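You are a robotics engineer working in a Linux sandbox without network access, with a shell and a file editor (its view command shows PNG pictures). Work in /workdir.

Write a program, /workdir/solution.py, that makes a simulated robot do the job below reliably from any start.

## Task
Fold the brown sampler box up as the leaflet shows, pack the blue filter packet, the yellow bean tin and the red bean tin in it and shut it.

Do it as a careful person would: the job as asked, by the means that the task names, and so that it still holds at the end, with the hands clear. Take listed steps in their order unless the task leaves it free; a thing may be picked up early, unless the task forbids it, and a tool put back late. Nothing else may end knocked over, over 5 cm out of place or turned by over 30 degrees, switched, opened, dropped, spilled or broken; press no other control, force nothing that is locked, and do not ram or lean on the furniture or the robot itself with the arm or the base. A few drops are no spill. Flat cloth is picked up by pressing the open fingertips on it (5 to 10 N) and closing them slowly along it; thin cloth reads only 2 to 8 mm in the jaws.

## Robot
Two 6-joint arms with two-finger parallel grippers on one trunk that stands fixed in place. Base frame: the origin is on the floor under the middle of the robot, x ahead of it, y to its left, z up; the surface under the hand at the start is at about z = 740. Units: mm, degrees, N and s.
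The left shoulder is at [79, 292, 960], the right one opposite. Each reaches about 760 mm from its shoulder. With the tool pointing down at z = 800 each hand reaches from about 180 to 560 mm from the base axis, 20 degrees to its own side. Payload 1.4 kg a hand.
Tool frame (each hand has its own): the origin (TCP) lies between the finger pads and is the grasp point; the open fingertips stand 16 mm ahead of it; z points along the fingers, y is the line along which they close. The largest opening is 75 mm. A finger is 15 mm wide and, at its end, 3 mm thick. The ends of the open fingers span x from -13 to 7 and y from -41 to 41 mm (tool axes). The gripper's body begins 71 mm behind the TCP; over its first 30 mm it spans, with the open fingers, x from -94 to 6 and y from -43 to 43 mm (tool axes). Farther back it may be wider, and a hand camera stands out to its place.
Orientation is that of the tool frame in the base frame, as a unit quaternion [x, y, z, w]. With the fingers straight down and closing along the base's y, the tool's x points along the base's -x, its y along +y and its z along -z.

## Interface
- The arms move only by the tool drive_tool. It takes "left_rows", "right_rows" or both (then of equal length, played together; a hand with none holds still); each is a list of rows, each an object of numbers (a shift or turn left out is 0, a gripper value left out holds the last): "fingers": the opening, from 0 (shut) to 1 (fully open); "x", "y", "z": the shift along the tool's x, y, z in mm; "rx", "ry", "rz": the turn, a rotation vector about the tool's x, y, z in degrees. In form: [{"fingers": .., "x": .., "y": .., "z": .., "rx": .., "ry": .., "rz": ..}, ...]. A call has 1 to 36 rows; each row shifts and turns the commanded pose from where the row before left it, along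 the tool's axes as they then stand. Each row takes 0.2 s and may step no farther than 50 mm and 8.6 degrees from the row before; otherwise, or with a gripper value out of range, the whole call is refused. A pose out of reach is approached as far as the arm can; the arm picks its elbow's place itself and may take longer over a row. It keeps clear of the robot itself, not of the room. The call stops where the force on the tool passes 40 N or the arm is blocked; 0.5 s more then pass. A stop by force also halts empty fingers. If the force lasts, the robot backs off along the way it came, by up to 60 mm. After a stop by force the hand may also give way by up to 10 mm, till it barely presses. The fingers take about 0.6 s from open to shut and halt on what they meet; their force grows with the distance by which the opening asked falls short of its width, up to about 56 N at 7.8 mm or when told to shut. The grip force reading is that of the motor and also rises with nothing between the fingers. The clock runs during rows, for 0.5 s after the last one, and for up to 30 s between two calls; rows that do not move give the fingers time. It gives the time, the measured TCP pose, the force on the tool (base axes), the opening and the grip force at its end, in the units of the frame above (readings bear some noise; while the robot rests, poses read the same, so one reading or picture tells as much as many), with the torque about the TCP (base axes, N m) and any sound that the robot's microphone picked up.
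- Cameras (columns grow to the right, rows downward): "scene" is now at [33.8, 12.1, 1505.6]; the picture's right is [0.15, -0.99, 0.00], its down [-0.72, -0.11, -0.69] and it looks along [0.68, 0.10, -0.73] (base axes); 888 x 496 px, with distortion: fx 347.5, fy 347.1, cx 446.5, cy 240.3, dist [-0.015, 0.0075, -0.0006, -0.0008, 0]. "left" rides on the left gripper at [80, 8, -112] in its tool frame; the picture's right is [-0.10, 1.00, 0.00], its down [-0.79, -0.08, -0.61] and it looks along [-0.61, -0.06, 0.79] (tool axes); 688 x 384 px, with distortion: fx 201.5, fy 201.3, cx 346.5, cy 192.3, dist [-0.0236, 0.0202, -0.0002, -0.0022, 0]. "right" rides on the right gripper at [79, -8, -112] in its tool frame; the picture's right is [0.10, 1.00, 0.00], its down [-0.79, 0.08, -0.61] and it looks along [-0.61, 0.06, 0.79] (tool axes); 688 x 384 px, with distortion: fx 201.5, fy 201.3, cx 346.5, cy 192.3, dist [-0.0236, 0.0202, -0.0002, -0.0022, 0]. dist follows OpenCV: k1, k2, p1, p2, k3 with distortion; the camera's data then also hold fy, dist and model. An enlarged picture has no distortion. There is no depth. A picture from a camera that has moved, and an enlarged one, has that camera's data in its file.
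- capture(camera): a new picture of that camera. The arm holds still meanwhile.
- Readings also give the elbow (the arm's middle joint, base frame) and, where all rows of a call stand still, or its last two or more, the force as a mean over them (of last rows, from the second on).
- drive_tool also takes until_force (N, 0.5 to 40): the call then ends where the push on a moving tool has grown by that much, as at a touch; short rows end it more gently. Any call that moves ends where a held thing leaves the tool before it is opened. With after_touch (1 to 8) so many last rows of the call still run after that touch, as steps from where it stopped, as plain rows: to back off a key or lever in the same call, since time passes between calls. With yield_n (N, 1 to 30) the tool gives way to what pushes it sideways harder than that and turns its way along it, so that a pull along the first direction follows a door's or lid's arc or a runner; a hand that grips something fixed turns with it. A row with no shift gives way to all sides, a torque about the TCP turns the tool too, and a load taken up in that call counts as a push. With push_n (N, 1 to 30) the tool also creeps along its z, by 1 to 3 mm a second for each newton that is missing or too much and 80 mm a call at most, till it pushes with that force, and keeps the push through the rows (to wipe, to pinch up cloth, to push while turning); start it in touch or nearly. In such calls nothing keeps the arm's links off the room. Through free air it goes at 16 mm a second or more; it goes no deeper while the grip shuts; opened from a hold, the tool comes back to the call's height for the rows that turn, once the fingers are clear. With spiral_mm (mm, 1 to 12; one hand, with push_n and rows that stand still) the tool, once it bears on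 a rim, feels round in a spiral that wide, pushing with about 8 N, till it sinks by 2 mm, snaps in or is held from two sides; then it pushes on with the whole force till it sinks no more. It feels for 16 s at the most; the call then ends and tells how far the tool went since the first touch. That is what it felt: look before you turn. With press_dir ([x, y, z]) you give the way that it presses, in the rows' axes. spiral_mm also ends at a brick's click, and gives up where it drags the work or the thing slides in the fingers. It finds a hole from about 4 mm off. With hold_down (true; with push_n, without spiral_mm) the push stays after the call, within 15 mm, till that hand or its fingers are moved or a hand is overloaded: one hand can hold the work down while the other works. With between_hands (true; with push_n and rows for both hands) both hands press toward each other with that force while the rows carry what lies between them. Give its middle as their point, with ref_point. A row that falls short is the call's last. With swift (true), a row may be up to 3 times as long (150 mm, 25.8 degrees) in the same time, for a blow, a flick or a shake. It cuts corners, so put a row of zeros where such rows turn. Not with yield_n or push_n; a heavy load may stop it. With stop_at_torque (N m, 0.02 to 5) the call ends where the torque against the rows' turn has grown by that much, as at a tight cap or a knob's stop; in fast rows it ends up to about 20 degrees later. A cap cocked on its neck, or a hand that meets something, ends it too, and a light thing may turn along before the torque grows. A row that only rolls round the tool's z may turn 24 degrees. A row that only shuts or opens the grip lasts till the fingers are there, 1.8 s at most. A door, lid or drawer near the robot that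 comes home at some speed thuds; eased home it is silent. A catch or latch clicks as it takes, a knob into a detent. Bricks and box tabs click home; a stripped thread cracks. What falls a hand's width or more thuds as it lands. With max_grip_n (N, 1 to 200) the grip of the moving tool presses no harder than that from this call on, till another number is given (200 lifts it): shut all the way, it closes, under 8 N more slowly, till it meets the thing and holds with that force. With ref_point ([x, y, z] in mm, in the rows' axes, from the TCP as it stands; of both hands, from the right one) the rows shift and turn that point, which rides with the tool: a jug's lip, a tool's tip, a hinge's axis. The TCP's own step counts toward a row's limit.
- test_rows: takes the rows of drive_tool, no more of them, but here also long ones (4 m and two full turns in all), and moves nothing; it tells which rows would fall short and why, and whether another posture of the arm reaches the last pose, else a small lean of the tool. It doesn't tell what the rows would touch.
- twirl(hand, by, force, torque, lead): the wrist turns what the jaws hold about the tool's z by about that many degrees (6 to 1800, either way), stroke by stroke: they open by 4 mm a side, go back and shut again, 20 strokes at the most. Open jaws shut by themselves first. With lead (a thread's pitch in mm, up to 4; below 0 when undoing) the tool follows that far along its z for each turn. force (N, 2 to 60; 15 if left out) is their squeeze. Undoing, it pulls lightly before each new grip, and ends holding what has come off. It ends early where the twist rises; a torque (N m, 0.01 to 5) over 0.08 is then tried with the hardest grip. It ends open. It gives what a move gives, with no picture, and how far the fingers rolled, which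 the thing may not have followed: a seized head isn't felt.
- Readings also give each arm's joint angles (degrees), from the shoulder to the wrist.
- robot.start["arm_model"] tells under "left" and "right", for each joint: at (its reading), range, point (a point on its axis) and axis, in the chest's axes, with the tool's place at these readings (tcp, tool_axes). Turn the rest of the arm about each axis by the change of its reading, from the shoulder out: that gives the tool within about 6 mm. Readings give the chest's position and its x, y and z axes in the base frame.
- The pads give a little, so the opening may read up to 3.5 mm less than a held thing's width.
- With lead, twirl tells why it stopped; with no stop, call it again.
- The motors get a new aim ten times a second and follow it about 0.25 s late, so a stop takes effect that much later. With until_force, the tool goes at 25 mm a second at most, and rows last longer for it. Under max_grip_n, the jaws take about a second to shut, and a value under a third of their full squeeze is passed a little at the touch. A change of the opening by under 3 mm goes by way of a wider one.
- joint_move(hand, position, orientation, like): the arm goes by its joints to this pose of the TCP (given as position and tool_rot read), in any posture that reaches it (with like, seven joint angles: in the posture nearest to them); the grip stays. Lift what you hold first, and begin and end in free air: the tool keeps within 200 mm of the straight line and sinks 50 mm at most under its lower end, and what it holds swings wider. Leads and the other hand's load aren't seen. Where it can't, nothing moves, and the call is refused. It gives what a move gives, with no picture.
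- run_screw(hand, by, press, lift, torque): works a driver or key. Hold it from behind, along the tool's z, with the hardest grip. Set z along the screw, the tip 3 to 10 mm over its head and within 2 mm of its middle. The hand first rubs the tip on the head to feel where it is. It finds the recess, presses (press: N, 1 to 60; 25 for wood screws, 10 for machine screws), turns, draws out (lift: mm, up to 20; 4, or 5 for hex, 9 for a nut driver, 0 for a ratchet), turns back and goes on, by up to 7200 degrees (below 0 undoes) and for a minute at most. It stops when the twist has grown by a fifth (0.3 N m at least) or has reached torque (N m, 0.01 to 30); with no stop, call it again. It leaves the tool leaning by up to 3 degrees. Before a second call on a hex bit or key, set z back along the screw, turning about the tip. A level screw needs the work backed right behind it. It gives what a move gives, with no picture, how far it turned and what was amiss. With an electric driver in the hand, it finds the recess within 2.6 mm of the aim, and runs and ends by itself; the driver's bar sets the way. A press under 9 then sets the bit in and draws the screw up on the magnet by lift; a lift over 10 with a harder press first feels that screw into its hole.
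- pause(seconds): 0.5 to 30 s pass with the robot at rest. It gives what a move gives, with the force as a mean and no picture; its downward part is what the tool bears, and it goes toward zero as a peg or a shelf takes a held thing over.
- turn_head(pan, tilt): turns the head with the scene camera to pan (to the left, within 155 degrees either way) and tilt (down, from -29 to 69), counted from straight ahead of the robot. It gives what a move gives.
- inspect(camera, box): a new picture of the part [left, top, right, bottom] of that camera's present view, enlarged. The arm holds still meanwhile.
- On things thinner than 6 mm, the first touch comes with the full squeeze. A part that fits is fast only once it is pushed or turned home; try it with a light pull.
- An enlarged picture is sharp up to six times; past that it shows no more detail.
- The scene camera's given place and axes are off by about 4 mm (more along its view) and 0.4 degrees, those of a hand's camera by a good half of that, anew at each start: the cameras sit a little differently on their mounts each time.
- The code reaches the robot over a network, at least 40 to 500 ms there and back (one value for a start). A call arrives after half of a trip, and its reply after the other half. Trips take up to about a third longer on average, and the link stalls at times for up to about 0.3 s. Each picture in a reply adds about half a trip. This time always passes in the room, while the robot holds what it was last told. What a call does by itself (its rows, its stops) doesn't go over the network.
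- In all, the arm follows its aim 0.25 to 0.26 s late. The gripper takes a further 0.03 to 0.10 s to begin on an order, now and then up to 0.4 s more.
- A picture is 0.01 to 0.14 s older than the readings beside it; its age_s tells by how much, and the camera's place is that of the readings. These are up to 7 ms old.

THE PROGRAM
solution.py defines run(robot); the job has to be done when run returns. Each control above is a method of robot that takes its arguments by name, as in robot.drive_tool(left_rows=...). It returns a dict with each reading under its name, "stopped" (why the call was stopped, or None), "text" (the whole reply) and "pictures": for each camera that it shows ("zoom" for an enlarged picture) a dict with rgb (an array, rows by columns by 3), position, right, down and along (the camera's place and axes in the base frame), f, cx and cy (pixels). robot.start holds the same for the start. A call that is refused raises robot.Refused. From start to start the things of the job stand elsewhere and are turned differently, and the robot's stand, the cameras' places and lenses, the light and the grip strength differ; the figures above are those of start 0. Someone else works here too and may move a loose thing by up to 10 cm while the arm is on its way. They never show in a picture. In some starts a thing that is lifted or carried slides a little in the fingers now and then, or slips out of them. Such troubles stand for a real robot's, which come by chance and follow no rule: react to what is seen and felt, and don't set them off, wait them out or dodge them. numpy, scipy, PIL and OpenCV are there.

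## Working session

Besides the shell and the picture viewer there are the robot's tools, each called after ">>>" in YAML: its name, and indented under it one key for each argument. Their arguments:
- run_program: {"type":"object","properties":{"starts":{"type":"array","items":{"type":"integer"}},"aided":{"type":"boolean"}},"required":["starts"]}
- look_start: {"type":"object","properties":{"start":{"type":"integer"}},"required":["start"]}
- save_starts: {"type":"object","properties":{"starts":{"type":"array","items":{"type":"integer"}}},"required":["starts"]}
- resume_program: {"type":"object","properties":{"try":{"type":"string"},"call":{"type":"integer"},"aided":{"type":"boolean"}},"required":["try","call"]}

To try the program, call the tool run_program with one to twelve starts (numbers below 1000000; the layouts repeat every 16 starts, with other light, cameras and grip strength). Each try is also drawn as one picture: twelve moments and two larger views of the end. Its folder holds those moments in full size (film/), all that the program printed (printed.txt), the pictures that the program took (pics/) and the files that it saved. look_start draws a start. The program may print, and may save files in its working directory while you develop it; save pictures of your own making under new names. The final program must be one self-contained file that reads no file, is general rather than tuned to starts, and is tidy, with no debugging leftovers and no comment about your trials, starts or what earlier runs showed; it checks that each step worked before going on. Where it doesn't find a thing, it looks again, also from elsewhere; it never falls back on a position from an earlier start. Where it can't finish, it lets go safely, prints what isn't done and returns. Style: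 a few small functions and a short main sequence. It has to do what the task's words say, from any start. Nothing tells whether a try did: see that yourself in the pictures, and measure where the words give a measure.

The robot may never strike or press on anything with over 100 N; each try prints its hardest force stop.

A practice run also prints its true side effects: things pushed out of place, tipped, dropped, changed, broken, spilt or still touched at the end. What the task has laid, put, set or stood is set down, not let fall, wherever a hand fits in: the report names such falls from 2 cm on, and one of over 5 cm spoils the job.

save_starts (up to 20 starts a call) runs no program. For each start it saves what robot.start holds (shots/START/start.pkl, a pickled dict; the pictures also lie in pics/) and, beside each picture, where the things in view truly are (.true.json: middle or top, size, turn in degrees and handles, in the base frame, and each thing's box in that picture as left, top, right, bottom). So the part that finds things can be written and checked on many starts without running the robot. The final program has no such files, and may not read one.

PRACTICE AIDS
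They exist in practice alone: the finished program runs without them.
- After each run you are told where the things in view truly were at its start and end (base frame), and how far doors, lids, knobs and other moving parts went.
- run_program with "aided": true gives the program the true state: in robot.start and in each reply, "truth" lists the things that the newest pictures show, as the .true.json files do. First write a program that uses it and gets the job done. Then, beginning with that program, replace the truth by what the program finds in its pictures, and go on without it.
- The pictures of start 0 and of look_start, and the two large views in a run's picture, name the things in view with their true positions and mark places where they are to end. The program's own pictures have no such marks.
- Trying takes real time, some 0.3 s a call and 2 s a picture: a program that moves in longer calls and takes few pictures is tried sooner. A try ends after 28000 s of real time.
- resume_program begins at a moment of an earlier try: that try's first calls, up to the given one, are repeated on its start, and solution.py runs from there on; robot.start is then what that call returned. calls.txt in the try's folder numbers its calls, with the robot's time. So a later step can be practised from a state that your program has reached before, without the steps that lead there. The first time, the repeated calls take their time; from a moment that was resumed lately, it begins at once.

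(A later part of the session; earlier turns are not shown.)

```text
truly, at the start (base frame, mm): brown sampler box middle [508.0, 17.0, 741.0], turned 168.0 degrees; blue filter packet middle [741.0, 184.0, 749.0], turned 130.0 degrees; brown sampler box inside top [508.0, 16.0, 743.0], turned 168.0 degrees; yellow bean tin middle [483.0, 330.0, 750.0], turned -110.0 degrees; red bean tin middle [691.0, 287.0, 750.0], turned -110.0 degrees; brown sampler box right back ear middle [373.0, -75.0, 741.0], turned to 0.0 degrees (shut 90.0, open 0.0); brown sampler box right front ear middle [421.0, 156.0, 741.0], turned to -0.0 degrees (shut 90.0, open 0.0); brown sampler box right side middle [397.0, 41.0, 741.0], turned to 0.0 degrees (shut 90.0, open 0.0); brown sampler box right lid wing middle [359.0, -191.0, 741.0], turned to 0.0 degrees (shut 90.0, open 0.0); brown sampler box back wall middle [484.0, -98.0, 741.0], turned to -0.0 degrees (shut 90.0, open 0.0); brown sampler box inner wall middle [544.0, 191.0, 741.0], turned to -0.0 degrees (shut 90.0, open 0.0); brown sampler box wall top middle [538.0, 162.0, 741.0], turned to -0.0 degrees (shut 90.0, open 0.0); brown sampler box front wall middle [532.0, 133.0, 741.0], turned to -0.0 degrees (shut 90.0, open 0.0); brown sampler box lid middle [461.0, -209.0, 741.0], turned to 0.0 degrees (shut 90.0, open 0.0); brown sampler box lid flap middle [438.0, -315.0, 741.0], turned to 0.0 degrees (shut 90.0, open 0.0); brown sampler box left back ear middle [594.0, -121.0, 741.0], turned to 0.0 degrees (shut 90.0, open 0.0)
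truly, at the end (base frame, mm): brown sampler box middle [508.0, 17.0, 741.0], turned 168.0 degrees; blue filter packet middle [741.0, 184.0, 749.0], turned 130.0 degrees; brown sampler box inside top [508.0, 16.0, 743.0], turned 168.0 degrees; yellow bean tin middle [483.0, 330.0, 750.0], turned -110.0 degrees; red bean tin middle [667.0, 299.0, 750.0], turned -45.0 degrees; brown sampler box lid flap middle [438.0, -315.0, 741.0], turned to 0.0 degrees (shut 90.0, open 0.0); brown sampler box right lid wing middle [359.0, -191.0, 741.0], turned to 0.0 degrees (shut 90.0, open 0.0); brown sampler box lid middle [461.0, -209.0, 741.0], turned to 0.0 degrees (shut 90.0, open 0.0)
truly, parts that move: brown sampler box right back ear turns from 90 (shut) to 0 (open) degrees: 0 at the start, 0 to 0 on the way, 0 at the end; brown sampler box right front ear turns from 90 (shut) to 0 (open) degrees: -0 at the start, -0 to -0 on the way, -0 at the end; brown sampler box right side turns from 90 (shut) to 0 (open) degrees: 0 at the start, 0 to 0 on the way, 0 at the end; brown sampler box right lid wing turns from 90 (shut) to 0 (open) degrees: 0 at the start, 0 to 0 on the way, 0 at the end; brown sampler box back wall turns from 90 (shut) to 0 (open) degrees: -0 at the start, -0 to -0 on the way, -0 at the end; brown sampler box inner wall turns from 90 (shut) to 0 (open) degrees: -0 at the start, -0 to -0 on the way, -0 at the end; brown sampler box wall top turns from 90 (shut) to 0 (open) degrees: -0 at the start, -0 to -0 on the way, -0 at the end; brown sampler box front wall turns from 90 (shut) to 0 (open) degrees: -0 at the start, -0 to -0 on the way, -0 at the end
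Not done: setting the red bean tin aside

start 12: the program ran to its end; ended at 903 s after 513 calls; force stops 0; side effects: none; picture: runs/051_start12/film.png
truly, at the start (base frame, mm): brown sampler box middle [425.0, -200.0, 741.0], turned -176.0 degrees; blue filter packet middle [542.0, 58.0, 749.0], turned -2.0 degrees; brown sampler box inside top [426.0, -201.0, 743.0], turned -176.0 degrees; yellow bean tin middle [374.0, 129.0, 750.0], turned 44.0 degrees; red bean tin middle [466.0, 146.0, 750.0], turned 13.0 degrees; brown sampler box right side middle [313.0, -207.0, 741.0], turned to -0.0 degrees (shut 90.0, open 0.0); brown sampler box right front ear middle [305.0, -90.0, 741.0], turned to -0.0 degrees (shut 90.0, open 0.0); brown sampler box inner wall middle [414.0, -22.0, 741.0], turned to -0.0 degrees (shut 90.0, open 0.0); brown sampler box wall top middle [416.0, -52.0, 741.0], turned to -0.0 degrees (shut 90.0, open 0.0); brown sampler box front wall middle [418.0, -82.0, 741.0], turned to -0.0 degrees (shut 90.0, open 0.0); brown sampler box right back ear middle [320.0, -324.0, 741.0], turned to 0.0 degrees (shut 90.0, open 0.0); brown sampler box back wall middle [433.0, -318.0, 741.0], turned to -0.0 degrees (shut 90.0, open 0.0); brown sampler box left side middle [538.0, -192.0, 741.0], turned to 0.0 degrees (shut 90.0, open 0.0); brown sampler box left front ear middle [531.0, -75.0, 741.0], turned to -0.0 degrees (shut 90.0, open 0.0); brown sampler box right lid wing middle [338.0, -441.0, 741.0], turned to 0.0 degrees (shut 90.0, open 0.0); brown sampler box left back ear middle [546.0, -310.0, 741.0], turned to 0.0 degrees (shut 90.0, open 0.0)
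truly, at the end (base frame, mm): brown sampler box middle [420.0, 57.0, 741.0], turned -180.0 degrees; blue filter packet middle [527.0, 277.0, 749.0], turned 90.0 degrees; brown sampler box inside top [420.0, 55.0, 743.0], turned -180.0 degrees; yellow bean tin middle [342.0, 278.0, 750.0], turned 0.0 degrees; red bean tin middle [432.0, 276.0, 750.0], turned 75.0 degrees; brown sampler box lid flap middle [422.0, -261.0, 780.0], turned to 82.0 degrees (shut 90.0, open 0.0); brown sampler box right lid wing middle [325.0, -177.0, 766.0], turned to 47.1 degrees (shut 90.0, open 0.0); brown sampler box wall top middle [420.0, 146.0, 795.0], turned to 80.9 degrees (shut 90.0, open 0.0); brown sampler box lid middle [422.0, -174.0, 751.0], turned to 2.7 degrees (shut 90.0, open 0.0); brown sampler box front wall middle [420.0, 149.0, 768.0], turned to 89.5 degrees (shut 90.0, open 0.0); brown sampler box inner wall middle [420.0, 142.0, 769.0], turned to 98.3 degrees (shut 90.0, open 0.0)
truly, parts that move: brown sampler box right side turns from 90 (shut) to 0 (open) degrees: -0 at the start, -0 to 147.1 on the way, 90.8 at the end; brown sampler box right front ear turns from 90 (shut) to 0 (open) degrees: -0 at the start, -29 to 143.9 on the way, 89.6 at the end; brown sampler box inner wall turns from 90 (shut) to 0 (open) degrees: -0 at the start, -0.2 to 109.6 on the way, 98.3 at the end; brown sampler box wall top turns from 90 (shut) to 0 (open) degrees: -0 at the start, -0 to 97.1 on the way, 80.9 at the end; brown sampler box front wall turns from 90 (shut) to 0 (open) degrees: -0 at the start, -0.3 to 90.6 on the way, 89.5 at the end; brown sampler box right back ear turns from 90 (shut) to 0 (open) degrees: 0 at the start, -28.9 to 146.4 on the way, 87.1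 at the end; brown sampler box back wall turns from 90 (shut) to 0 (open) degrees: -0 at the start, -2 to 20.3 on the way, 2.2 at the end; brown sampler box left side turns from 90 (shut) to 0 (open) degrees: 0 at the start, 0 to 152.7 on the way, 91.2 at the end
Not done: lifting the lid

start 15: the program ran to its end; ended at 1077 s after 543 calls; force stops 0; side effects: none; picture: runs/051_start15/film.png
truly, at the start (base frame, mm): brown sampler box middle [455.0, -279.0, 741.0], turned 162.0 degrees; blue filter packet middle [589.0, 167.0, 749.0], turned -114.0 degrees; brown sampler box inside top [455.0, -280.0, 743.0], turned 162.0 degrees; yellow bean tin middle [455.0, 151.0, 750.0], turned -142.0 degrees; red bean tin middle [444.0, 31.0, 750.0], turned 98.0 degrees; brown sampler box right side middle [348.0, -244.0, 741.0], turned to -0.0 degrees (shut 90.0, open 0.0); brown sampler box right front ear middle [384.0, -132.0, 741.0], turned to -0.0 degrees (shut 90.0, open 0.0); brown sampler box right back ear middle [312.0, -356.0, 741.0], turned to 0.0 degrees (shut 90.0, open 0.0); brown sampler box front wall middle [492.0, -166.0, 741.0], turned to -0.0 degrees (shut 90.0, open 0.0); brown sampler box wall top middle [501.0, -137.0, 741.0], turned to -0.0 degrees (shut 90.0, open 0.0); brown sampler box inner wall middle [510.0, -109.0, 741.0], turned to -0.0 degrees (shut 90.0, open 0.0); brown sampler box back wall middle [419.0, -391.0, 741.0], turned to -0.0 degrees (shut 90.0, open 0.0); brown sampler box left side middle [563.0, -313.0, 741.0], turned to -0.0 degrees (shut 90.0, open 0.0); brown sampler box left front ear middle [599.0, -201.0, 741.0], turned to -0.0 degrees (shut 90.0, open 0.0); brown sampler box right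 lid wing middle [286.0, -471.0, 741.0], turned to 0.0 degrees (shut 90.0, open 0.0); brown sampler box left back ear middle [527.0, -425.0, 741.0], turned to 0.0 degrees (shut 90.0, open 0.0)
truly, at the end (base frame, mm): brown sampler box middle [434.0, 27.0, 741.0], turned -179.0 degrees; blue filter packet middle [523.0, 274.0, 749.0], turned -90.0 degrees; brown sampler box inside top [434.0, 25.0, 743.0], turned -179.0 degrees; yellow bean tin middle [353.0, 274.0, 750.0], turned -90.0 degrees; red bean tin middle [438.0, 274.0, 750.0], turned 165.0 degrees; brown sampler box lid flap middle [437.0, -276.0, 832.0], turned to 83.5 degrees (shut 90.0, open 0.0); brown sampler box right lid wing middle [354.0, -195.0, 805.0], turned to 90.0 degrees (shut 90.0, open 0.0); brown sampler box lid middle [436.0, -197.0, 785.0], turned to -1.5 degrees (shut 90.0, open 0.0); brown sampler box left lid wing middle [517.0, -194.0, 805.0], turned to 93.8 degrees (shut 90.0, open 0.0)
truly, parts that move: brown sampler box right side turns from 90 (shut) to 0 (open) degrees: -0 at the start, -0 to 147 on the way, 88.6 at the end; brown sampler box right front ear turns from 90 (shut) to 0 (open) degrees: -0 at the start, -28.5 to 142.6 on the way, 89.6 at the end; brown sampler box right back ear turns from 90 (shut) to 0 (open) degrees: 0 at the start, -28.4 to 142.9 on the way, 83.5 at the end; brown sampler box front wall turns from 90 (shut) to 0 (open) degrees: -0 at the start, -0.4 to 91.2 on the way, 89.6 at the end; brown sampler box wall top turns from 90 (shut) to 0 (open) degrees: -0 at the start, -0.1 to 97 on the way, 77.9 at the end; brown sampler box inner wall turns from 90 (shut) to 0 (open) degrees: -0 at the start, -0.1 to 105.9 on the way, 101.2 at the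 end; brown sampler box back wall turns from 90 (shut) to 0 (open) degrees: -0 at the start, -2.1 to 18.9 on the way, 18.9 at the end; brown sampler box left side turns from 90 (shut) to 0 (open) degrees: -0 at the start, -0 to 147.3 on the way, 89.3 at the end
Not done: lifting the lid
```

```bash
cd /workdir; ls; ls src; wc -l src/*.py; ls runs | tail -15
```

```text
__pycache__
build.py
core0.py
core1.py
e1.py
e10.py
e11.py
e12.py
e13.py
e14.py
e2.py
e3.py
e4.py
e5.py
e6.py
e7.py
e8.py
e9.py
lg
lib0.py
mk.py
mock.py
pics
runs
shots
solution.py
src
start0
tmp
vis0.py
a_arm.py
b_truth.py
c_steps.py
z_debug.py
  384 src/a_arm.py
   81 src/b_truth.py
  577 src/c_steps.py
   29 src/z_debug.py
 1071 total
048_start6
049_start6
050_start6
051_start0
051_start1
051_start10
051_start11
051_start12
051_start15
051_start2
051_start3
051_start4
051_start6
051_start8
051_start9
```

```bash
cd /workdir; cat src/a_arm.py
```

```text
"""Fold the sampler box as its leaflet shows, pack the three goods in it and shut it.

Lengths are in mm, angles in degrees, forces in N; poses are 4 x 4 matrices. The box's own frame
has its origin under the middle of the floor panel, x away from the robot and y toward the front wall.
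"""
import re
from collections import namedtuple

import cv2
import numpy as np
from numpy.linalg import inv, norm
from scipy.optimize import least_squares
from scipy.spatial.transform import Rotation

TABLE = 740.0
SIDE = {"left": 1, "right": -1}
OTHER = {"left": "right", "right": "left"}


class Trouble(Exception):
    """A move or a look did not go as planned; the step may be tried again."""


class GiveUp(Exception):
    """A step failed too often."""


# ---------------------------------------------------------------- poses

def sin(angle):
    return np.sin(np.radians(angle))


def cos(angle):
    return np.cos(np.radians(angle))


def rx(a):
    return np.array([[1, 0, 0], [0, cos(a), -sin(a)], [0, sin(a), cos(a)]])


def ry(a):
    return np.array([[cos(a), 0, sin(a)], [0, 1, 0], [-sin(a), 0, cos(a)]])


def rz(a):
    return np.array([[cos(a), -sin(a), 0], [sin(a), cos(a), 0], [0, 0, 1]])


def pose_of(rotation, position):
    pose = np.eye(4)
    pose[:3, :3], pose[:3, 3] = rotation, position
    return pose


def on_table(x, y, yaw=0.0):
    return pose_of(rz(yaw), [x, y, TABLE])


def yaw_of(pose):
    return np.degrees(np.arctan2(pose[1, 0], pose[0, 0]))


def twist(v):
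    """The pose given by a shift and a rotation vector."""
    return pose_of(Rotation.from_rotvec(v[3:], degrees=True).as_matrix(), v[:3])


def untwist(pose):
    return np.r_[pose[:3, 3], Rotation.from_matrix(pose[:3, :3]).as_rotvec(degrees=True)]


def apply(pose, points):
    return np.asarray(points) @ pose[:3, :3].T + pose[:3, 3]


def shifted(pose, by):
    return pose_of(pose[:3, :3], pose[:3, 3] + by)


def raised(pose, by):
    return shifted(pose, [0, 0, by])


def apart(a, b):
    """Distance and angle between two poses."""
    v = untwist(inv(a) @ b)
    return norm(v[:3]), norm(v[3:])


def between(a, b, count):
    """Evenly spaced poses from just after a up to b."""
    v = untwist(inv(a) @ b)
    return [a @ twist(v * (i + 1) / count) for i in range(count)]


# ---------------------------------------------------------------- one arm

TIP = np.array([0, 0, 16.0])
WRIST = np.array([-44, 0, -166.3])
CAMERA = np.array([85, 0, -122.0])
FLANGE = ry(90)
LOW = np.array([-148, -88, 2, -88, 2, -118.0])
HIGH = np.array([173, 118, 175, 88, 178, 118.0])
STIFFNESS = np.array([350, 350, 400, 15, 15, 12.0])  # of the joints, N m per radian
SAG = 0.065  # bend that the motors do not read, degrees per N m
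PLATE = 165  # front edge of the plate that carries the arms

Aim = namedtuple("Aim", "pose wrench width")


def aim(pose, force=(0, 0, 0), at=TIP, width=None):
    """A waypoint: a pose, the force to be put on the work at a point of the tool, and an opening."""
    return Aim(pose, np.r_[force, np.cross(pose[:3, :3] @ at, force) / 1000], width)


def tool(point, z, x, lean=0, at=TIP):
    """The tool pose with its point `at` on `point`; a negative lean tips it toward its camera."""
    z = np.array(z) / norm(z)
    x = x - z * (z @ x)
    x = x / norm(x)
    rotation = np.column_stack([x, np.cross(z, x), z]) @ ry(lean)
    return pose_of(rotation, point - rotation @ at)


def read_pose(reading, hand):
    return pose_of(Rotation.from_quat(reading[hand + "_tool_rot"]).as_matrix(), reading[hand + "_position"])


class Arm:
    """Kinematics of one soft arm, and what it was last told."""

    def __init__(self, hand, reading):
        self.side = SIDE[hand]
        self.base = np.array([60, 300.0 * self.side, 960])
        self.error = np.zeros(15)  # joint offsets, shift of the base, twist of the camera
        self.sent = read_pose(reading, hand)
        self.goal = aim(self.true_pose(self.sent))
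        self.mount = inv(self.sent) @ camera_pose(reading["pictures"][hand])
        self.holding = None
        self.looked_from = np.eye(4)

    def links(self, q):
        """The tool's pose, and a point on each joint's axis with that axis."""
        turn = rz(-self.side * q[0])
        upper = turn @ ry(q[1])
        fore = upper @ ry(q[2] - 90)
        pitch = fore @ ry(q[3])
        swing = pitch @ rz(self.side * (q[4] - 90))
        roll = swing @ rx(-self.side * q[5])
        points = np.cumsum([self.base, turn @ [20, 0, 0], upper @ [0, 0, 264], fore @ [245, 0, 60],
                            pitch @ [74, 0, 0], np.zeros(3)], axis=0)
        axes = np.array([[0, 0, -self.side], *[turn[:, 1]] * 3, self.side * pitch[:, 2], -self.side * swing[:, 0]])
        return pose_of(roll @ FLANGE, points[5] - roll @ FLANGE @ WRIST), points, axes

    def joints(self, pose):
        """Joint angles for a pose, or None if it is too far."""
        x, y, z = apply(pose, WRIST) - self.base
        heading = np.degrees(np.arctan2(y, x))
        local = rz(-heading) @ pose[:3, :3] @ FLANGE.T
        swing = np.degrees(np.arcsin(np.clip(local[1, 0], -1, 1)))
        pitch = np.degrees(np.arctan2(-local[2, 0], local[0, 0]))
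        rest = (ry(pitch) @ rz(swing)).T @ local
        out, z = np.hypot(x, y) - 20 - 74 * cos(pitch), z + 74 * sin(pitch)
        fore = np.hypot(245, 60)
        bend = (out ** 2 + z ** 2 - 264 ** 2 - fore ** 2) / (2 * 264 * fore)
        if abs(bend) > 1:
            return None
        shoulder = np.degrees(np.arctan2(out, z) - np.arctan2(fore * np.sqrt(1 - bend ** 2), 264 + fore * bend))
        elbow = np.degrees(np.arccos(bend) + np.arctan2(60, 245))
        return np.array([-self.side * heading, shoulder, elbow, (pitch - shoulder - elbow + 270) % 360 - 180,
                         self.side * swing + 90, -self.side * np.degrees(np.arctan2(rest[2, 1], rest[1, 1]))])

    def torques(self, q, wrench=np.zeros(6)):
        """Joint torques from the arm's own weight, and those that a wrench at the tool takes."""
        pose, points, axes = self.links(q)
        centres = np.array([points[1:3].mean(0), points[2:4].mean(0), points[4], points[4] + 30 * pose[:3, 2],
                            apply(pose, [-34, 0, -86])])
        weights = np.outer([1.5, 1.0, 0.45, 0.4, 0.65], [0, 0, -9.81])
        moments = np.cross(centres - points[:, None], weights) / 1000
        own = np.triu(np.einsum("jkc,jc->jk", moments, axes), -1).sum(1)
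        return own, (axes * (np.cross(pose[:3, 3] - points, wrench[:3]) / 1000 + wrench[3:])).sum(1)

    def true_pose(self, read, wrench=np.zeros(6), error=None):
        """Where the tool really is when the motors read this pose and it bears this wrench."""
        error = self.error if error is None else error
        q = self.joints(read)
        if q is None:
            return read
        return shifted(self.links(q + error[:6] + SAG * sum(self.torques(q, wrench)))[0], error[6:9])

    def order(self, pose, wrench=np.zeros(6)):
        """The joint angles to ask for so that the tool really gets to the pose and exerts the wrench."""
        q = self.joints(shifted(pose, -self.error[6:9]))
        if q is None:
            return None
        own, work = self.torques(q, wrench)
        return q - self.error[:6] - SAG * (own - work) + np.degrees(work / STIFFNESS)

    def room(self, pose):
        """How far a pose keeps from the joints' limits and from the robot's plate, in degrees or the like."""
        q = self.order(pose)
        if q is None:
            return -99
        return min((q - LOW).min(), (HIGH - q).min(), q[2] - 25,
                   (apply(pose, WRIST)[0] - PLATE - 35) / 3, (apply(pose, CAMERA)[0] - PLATE - 15) / 3)

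    def within_reach(self, pose):
        """The pose, tipped outward about the fingertips as far as the arm needs."""
        tip = apply(pose, TIP)
        axis = np.cross([0, 0, -1], tip - self.base)
        for angle in range(70):
            rotation = twist(np.r_[0, 0, 0, axis / norm(axis) * angle])[:3, :3] @ pose[:3, :3]
            tipped = pose_of(rotation, tip - rotation @ TIP)
            q = self.joints(shifted(tipped, -self.error[6:9]))
            if q is not None and q[2] - self.error[2] > 28 and q[3] - self.error[3] < 86:
                return tipped
        raise Trouble("a pose is out of reach")

    def command(self, pose, wrench=np.zeros(6)):
        q = np.clip(self.order(self.within_reach(pose), wrench), LOW + 1.5, HIGH - 1.5)
        return self.links(q)[0], q

    def plan(self, way, step, turn):
        """Commanded poses and openings along a way of Aims, plain poses and plain openings."""
        stations = []
        for goal in way if isinstance(way, list) else [way]:
            last = self.goal
            if isinstance(goal, np.ndarray):
                goal = aim(goal)
            elif not isinstance(goal, Aim):
                goal = last._replace(width=goal)
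            far, angle = apart(last.pose, goal.pose)
            count = int(max(1, np.ceil(far / step), np.ceil(angle / turn), abs(goal.wrench - last.wrench)[:3].max() / 5))
            for i, pose in enumerate(between(last.pose, goal.pose, count)):
                wrench = last.wrench + (goal.wrench - last.wrench) * (i + 1) / count
                stations.append((self.command(pose, wrench)[0], goal.width if i == 0 else None))
            self.goal = goal
        return stations

    def rows(self, pose, width, count):
        """The rows that lead from the pose last sent to this one."""
        rows = []
        for station in between(self.sent, pose, count):
            rows.append(dict(zip(("x", "y", "z", "rx", "ry", "rz"), untwist(inv(self.sent) @ station).tolist())))
            self.sent = station
        if width is not None:
            rows[0]["fingers"] = float(np.clip(width / 75, 0, 1))
        return rows


# ---------------------------------------------------------------- both arms

FULL_GRIP = 200


class Bot:
    """The robot's moves, in true poses."""

    def __init__(self, robot):
        self.robot = robot
        self.reading = robot.start
        self.arms = {hand: Arm(hand, robot.start) for hand in SIDE}

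    def call(self, control, **arguments):
        try:
            reply = getattr(self.robot, control)(**arguments)
        except self.robot.Refused as refusal:
            raise Trouble(f"{control} was refused: {refusal}") from None
        if "left_position" in reply:
            self.reading = reply
        return reply

    def pose(self, hand):
        wrench = np.r_[self.reading[hand + "_ft_force"], self.reading[hand + "_torque"]]
        return self.arms[hand].true_pose(read_pose(self.reading, hand), wrench * (norm(wrench[:3]) > 5))

    def goal(self, hand):
        return self.arms[hand].goal.pose

    def width(self, hand):
        return self.reading[hand + "_grip_width"]

    def miss(self, hand):
        """How far the fingertips are from where they should be."""
        return norm(apply(self.pose(hand), TIP) - apply(self.goal(hand), TIP))

    def go(self, step=30, turn=8, grip=None, **ways):
        """Play a way for one hand or both. Raises Trouble if a hand is stopped or cannot get there."""
        plans = {hand: self.arms[hand].plan(way, step, turn) for hand, way in ways.items()}
        options = {} if grip is None else {"max_grip_n": float(grip)}
        total, done, hitches = max(map(len, plans.values())), 0, 0
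        while done < total:
            rows, ends = self.batch(plans, done, total)
            reply = self.call("drive_tool", **rows, **options)
            why, done = reply["stopped"] or "", ends[-1]
            if not why and "out of reach" not in reply["text"]:
                continue
            for hand in SIDE if why else list(plans):
                plans.setdefault(hand, [(self.arms[hand].sent, None)])
                self.arms[hand].sent = read_pose(reply, hand)
            row = re.search(r"row (\d+)", why)
            done = min(ends[min(int(row[1]), len(ends)) - 1] if row else done, total - 1)
            hitches += 1 if why else 3
            if hitches > 5 or ("left the tool" not in why and any(hand + " hand" in why for hand in ways)):
                for hand in plans:
                    self.arms[hand].goal = aim(self.pose(hand))
                raise Trouble(why or "a hand fell short")

    def batch(self, plans, done, total):
        """One call's worth of rows, and for each row the number of stations that it completes."""
        rows, ends = {hand + "_rows": [] for hand in plans}, []
        while done < total and len(ends) < 30:
            stations = {hand: plan[min(done, len(plan) - 1)] for hand, plan in plans.items()}
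            count = 1 + int(max(max(np.divide(apart(self.arms[hand].sent, pose), (49, 8.5)))
                                for hand, (pose, _) in stations.items()))
            for hand, (pose, width) in stations.items():
                rows[hand + "_rows"] += self.arms[hand].rows(pose, width, count)
            done += 1
            ends += [done] * count
        return rows, ends

    def lift(self, hand, height):
        """Bring the fingertips up to at least this height over the table."""
        short = TABLE + height - apply(self.goal(hand), TIP)[2]
        if short > 5:
            self.go(**{hand: raised(self.goal(hand), short)})

    def travel(self, hand, pose, height):
        """Go to above the pose, keeping the fingertips this high over the table."""
        arm = self.arms[hand]
        self.lift(hand, height)
        pose = arm.within_reach(raised(pose, max(0, TABLE + height - apply(pose, TIP)[2])))
        sent, q = arm.command(pose)
        try:
            reply = self.call("joint_move", hand=hand, position=sent[:3, 3].tolist(), like=np.insert(q, 2, 0).tolist(),
                              orientation=Rotation.from_matrix(sent[:3, :3]).as_quat().tolist())
        except Trouble:
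            return self.go(**{hand: pose})
        arm.sent, arm.goal = sent, aim(pose)
        if reply["stopped"]:
            arm.sent, arm.goal = read_pose(reply, hand), aim(self.pose(hand))
            raise Trouble(reply["stopped"])

    def land(self, hand, pose):
        """Feel downward for the surface under the pose; gives how much higher than thought it is."""
        for depth in range(3, 14, 2):
            self.go(**{hand: raised(pose, -depth)}, step=4)
            if self.reading[hand + "_ft_force"][2] > 5:
                break
        return self.pose(hand)[2, 3] - pose[2, 3]

    def let_go(self, hand):
        """End a hold and lift the hand off the work."""
        arm, pose = self.arms[hand], self.goal(hand)
        if arm.holding:
            opening = [35, 35] if arm.holding == "clamp" else []
            behind = raised(pose, 80) if opening else shifted(raised(pose, 6), -85 * pose[:3, 2])
            arm.holding = None
            self.go(**{hand: [pose, *opening, behind, shifted(behind, [-20, 50 * arm.side, 45])]},
                    step=40, grip=FULL_GRIP)

    def park(self, hand):
        rest = tool([250, 480 * SIDE[hand], TABLE + 250], [0, 0, -1], [-1, 0, 0])
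        self.let_go(hand)
        if apart(self.goal(hand), rest)[0] > 20:
            self.travel(hand, rest, 110)

    def back_off(self):
        """Let go of whatever is held, wherever the hands are, and park them."""
        for hand in ("right", "left"):
            self.arms[hand].holding = None
            for _ in range(3):
                try:
                    pose, opening = self.goal(hand), min(75, self.width(hand) + 20)
                    if apply(pose, TIP)[2] < TABLE + 230:
                        self.go(**{hand: [pose, opening, opening, shifted(pose, -30 * pose[:3, 2] + [0, 0, 30])]},
                                grip=FULL_GRIP)
                    self.park(hand)
                    break
                except Trouble:
                    continue
```

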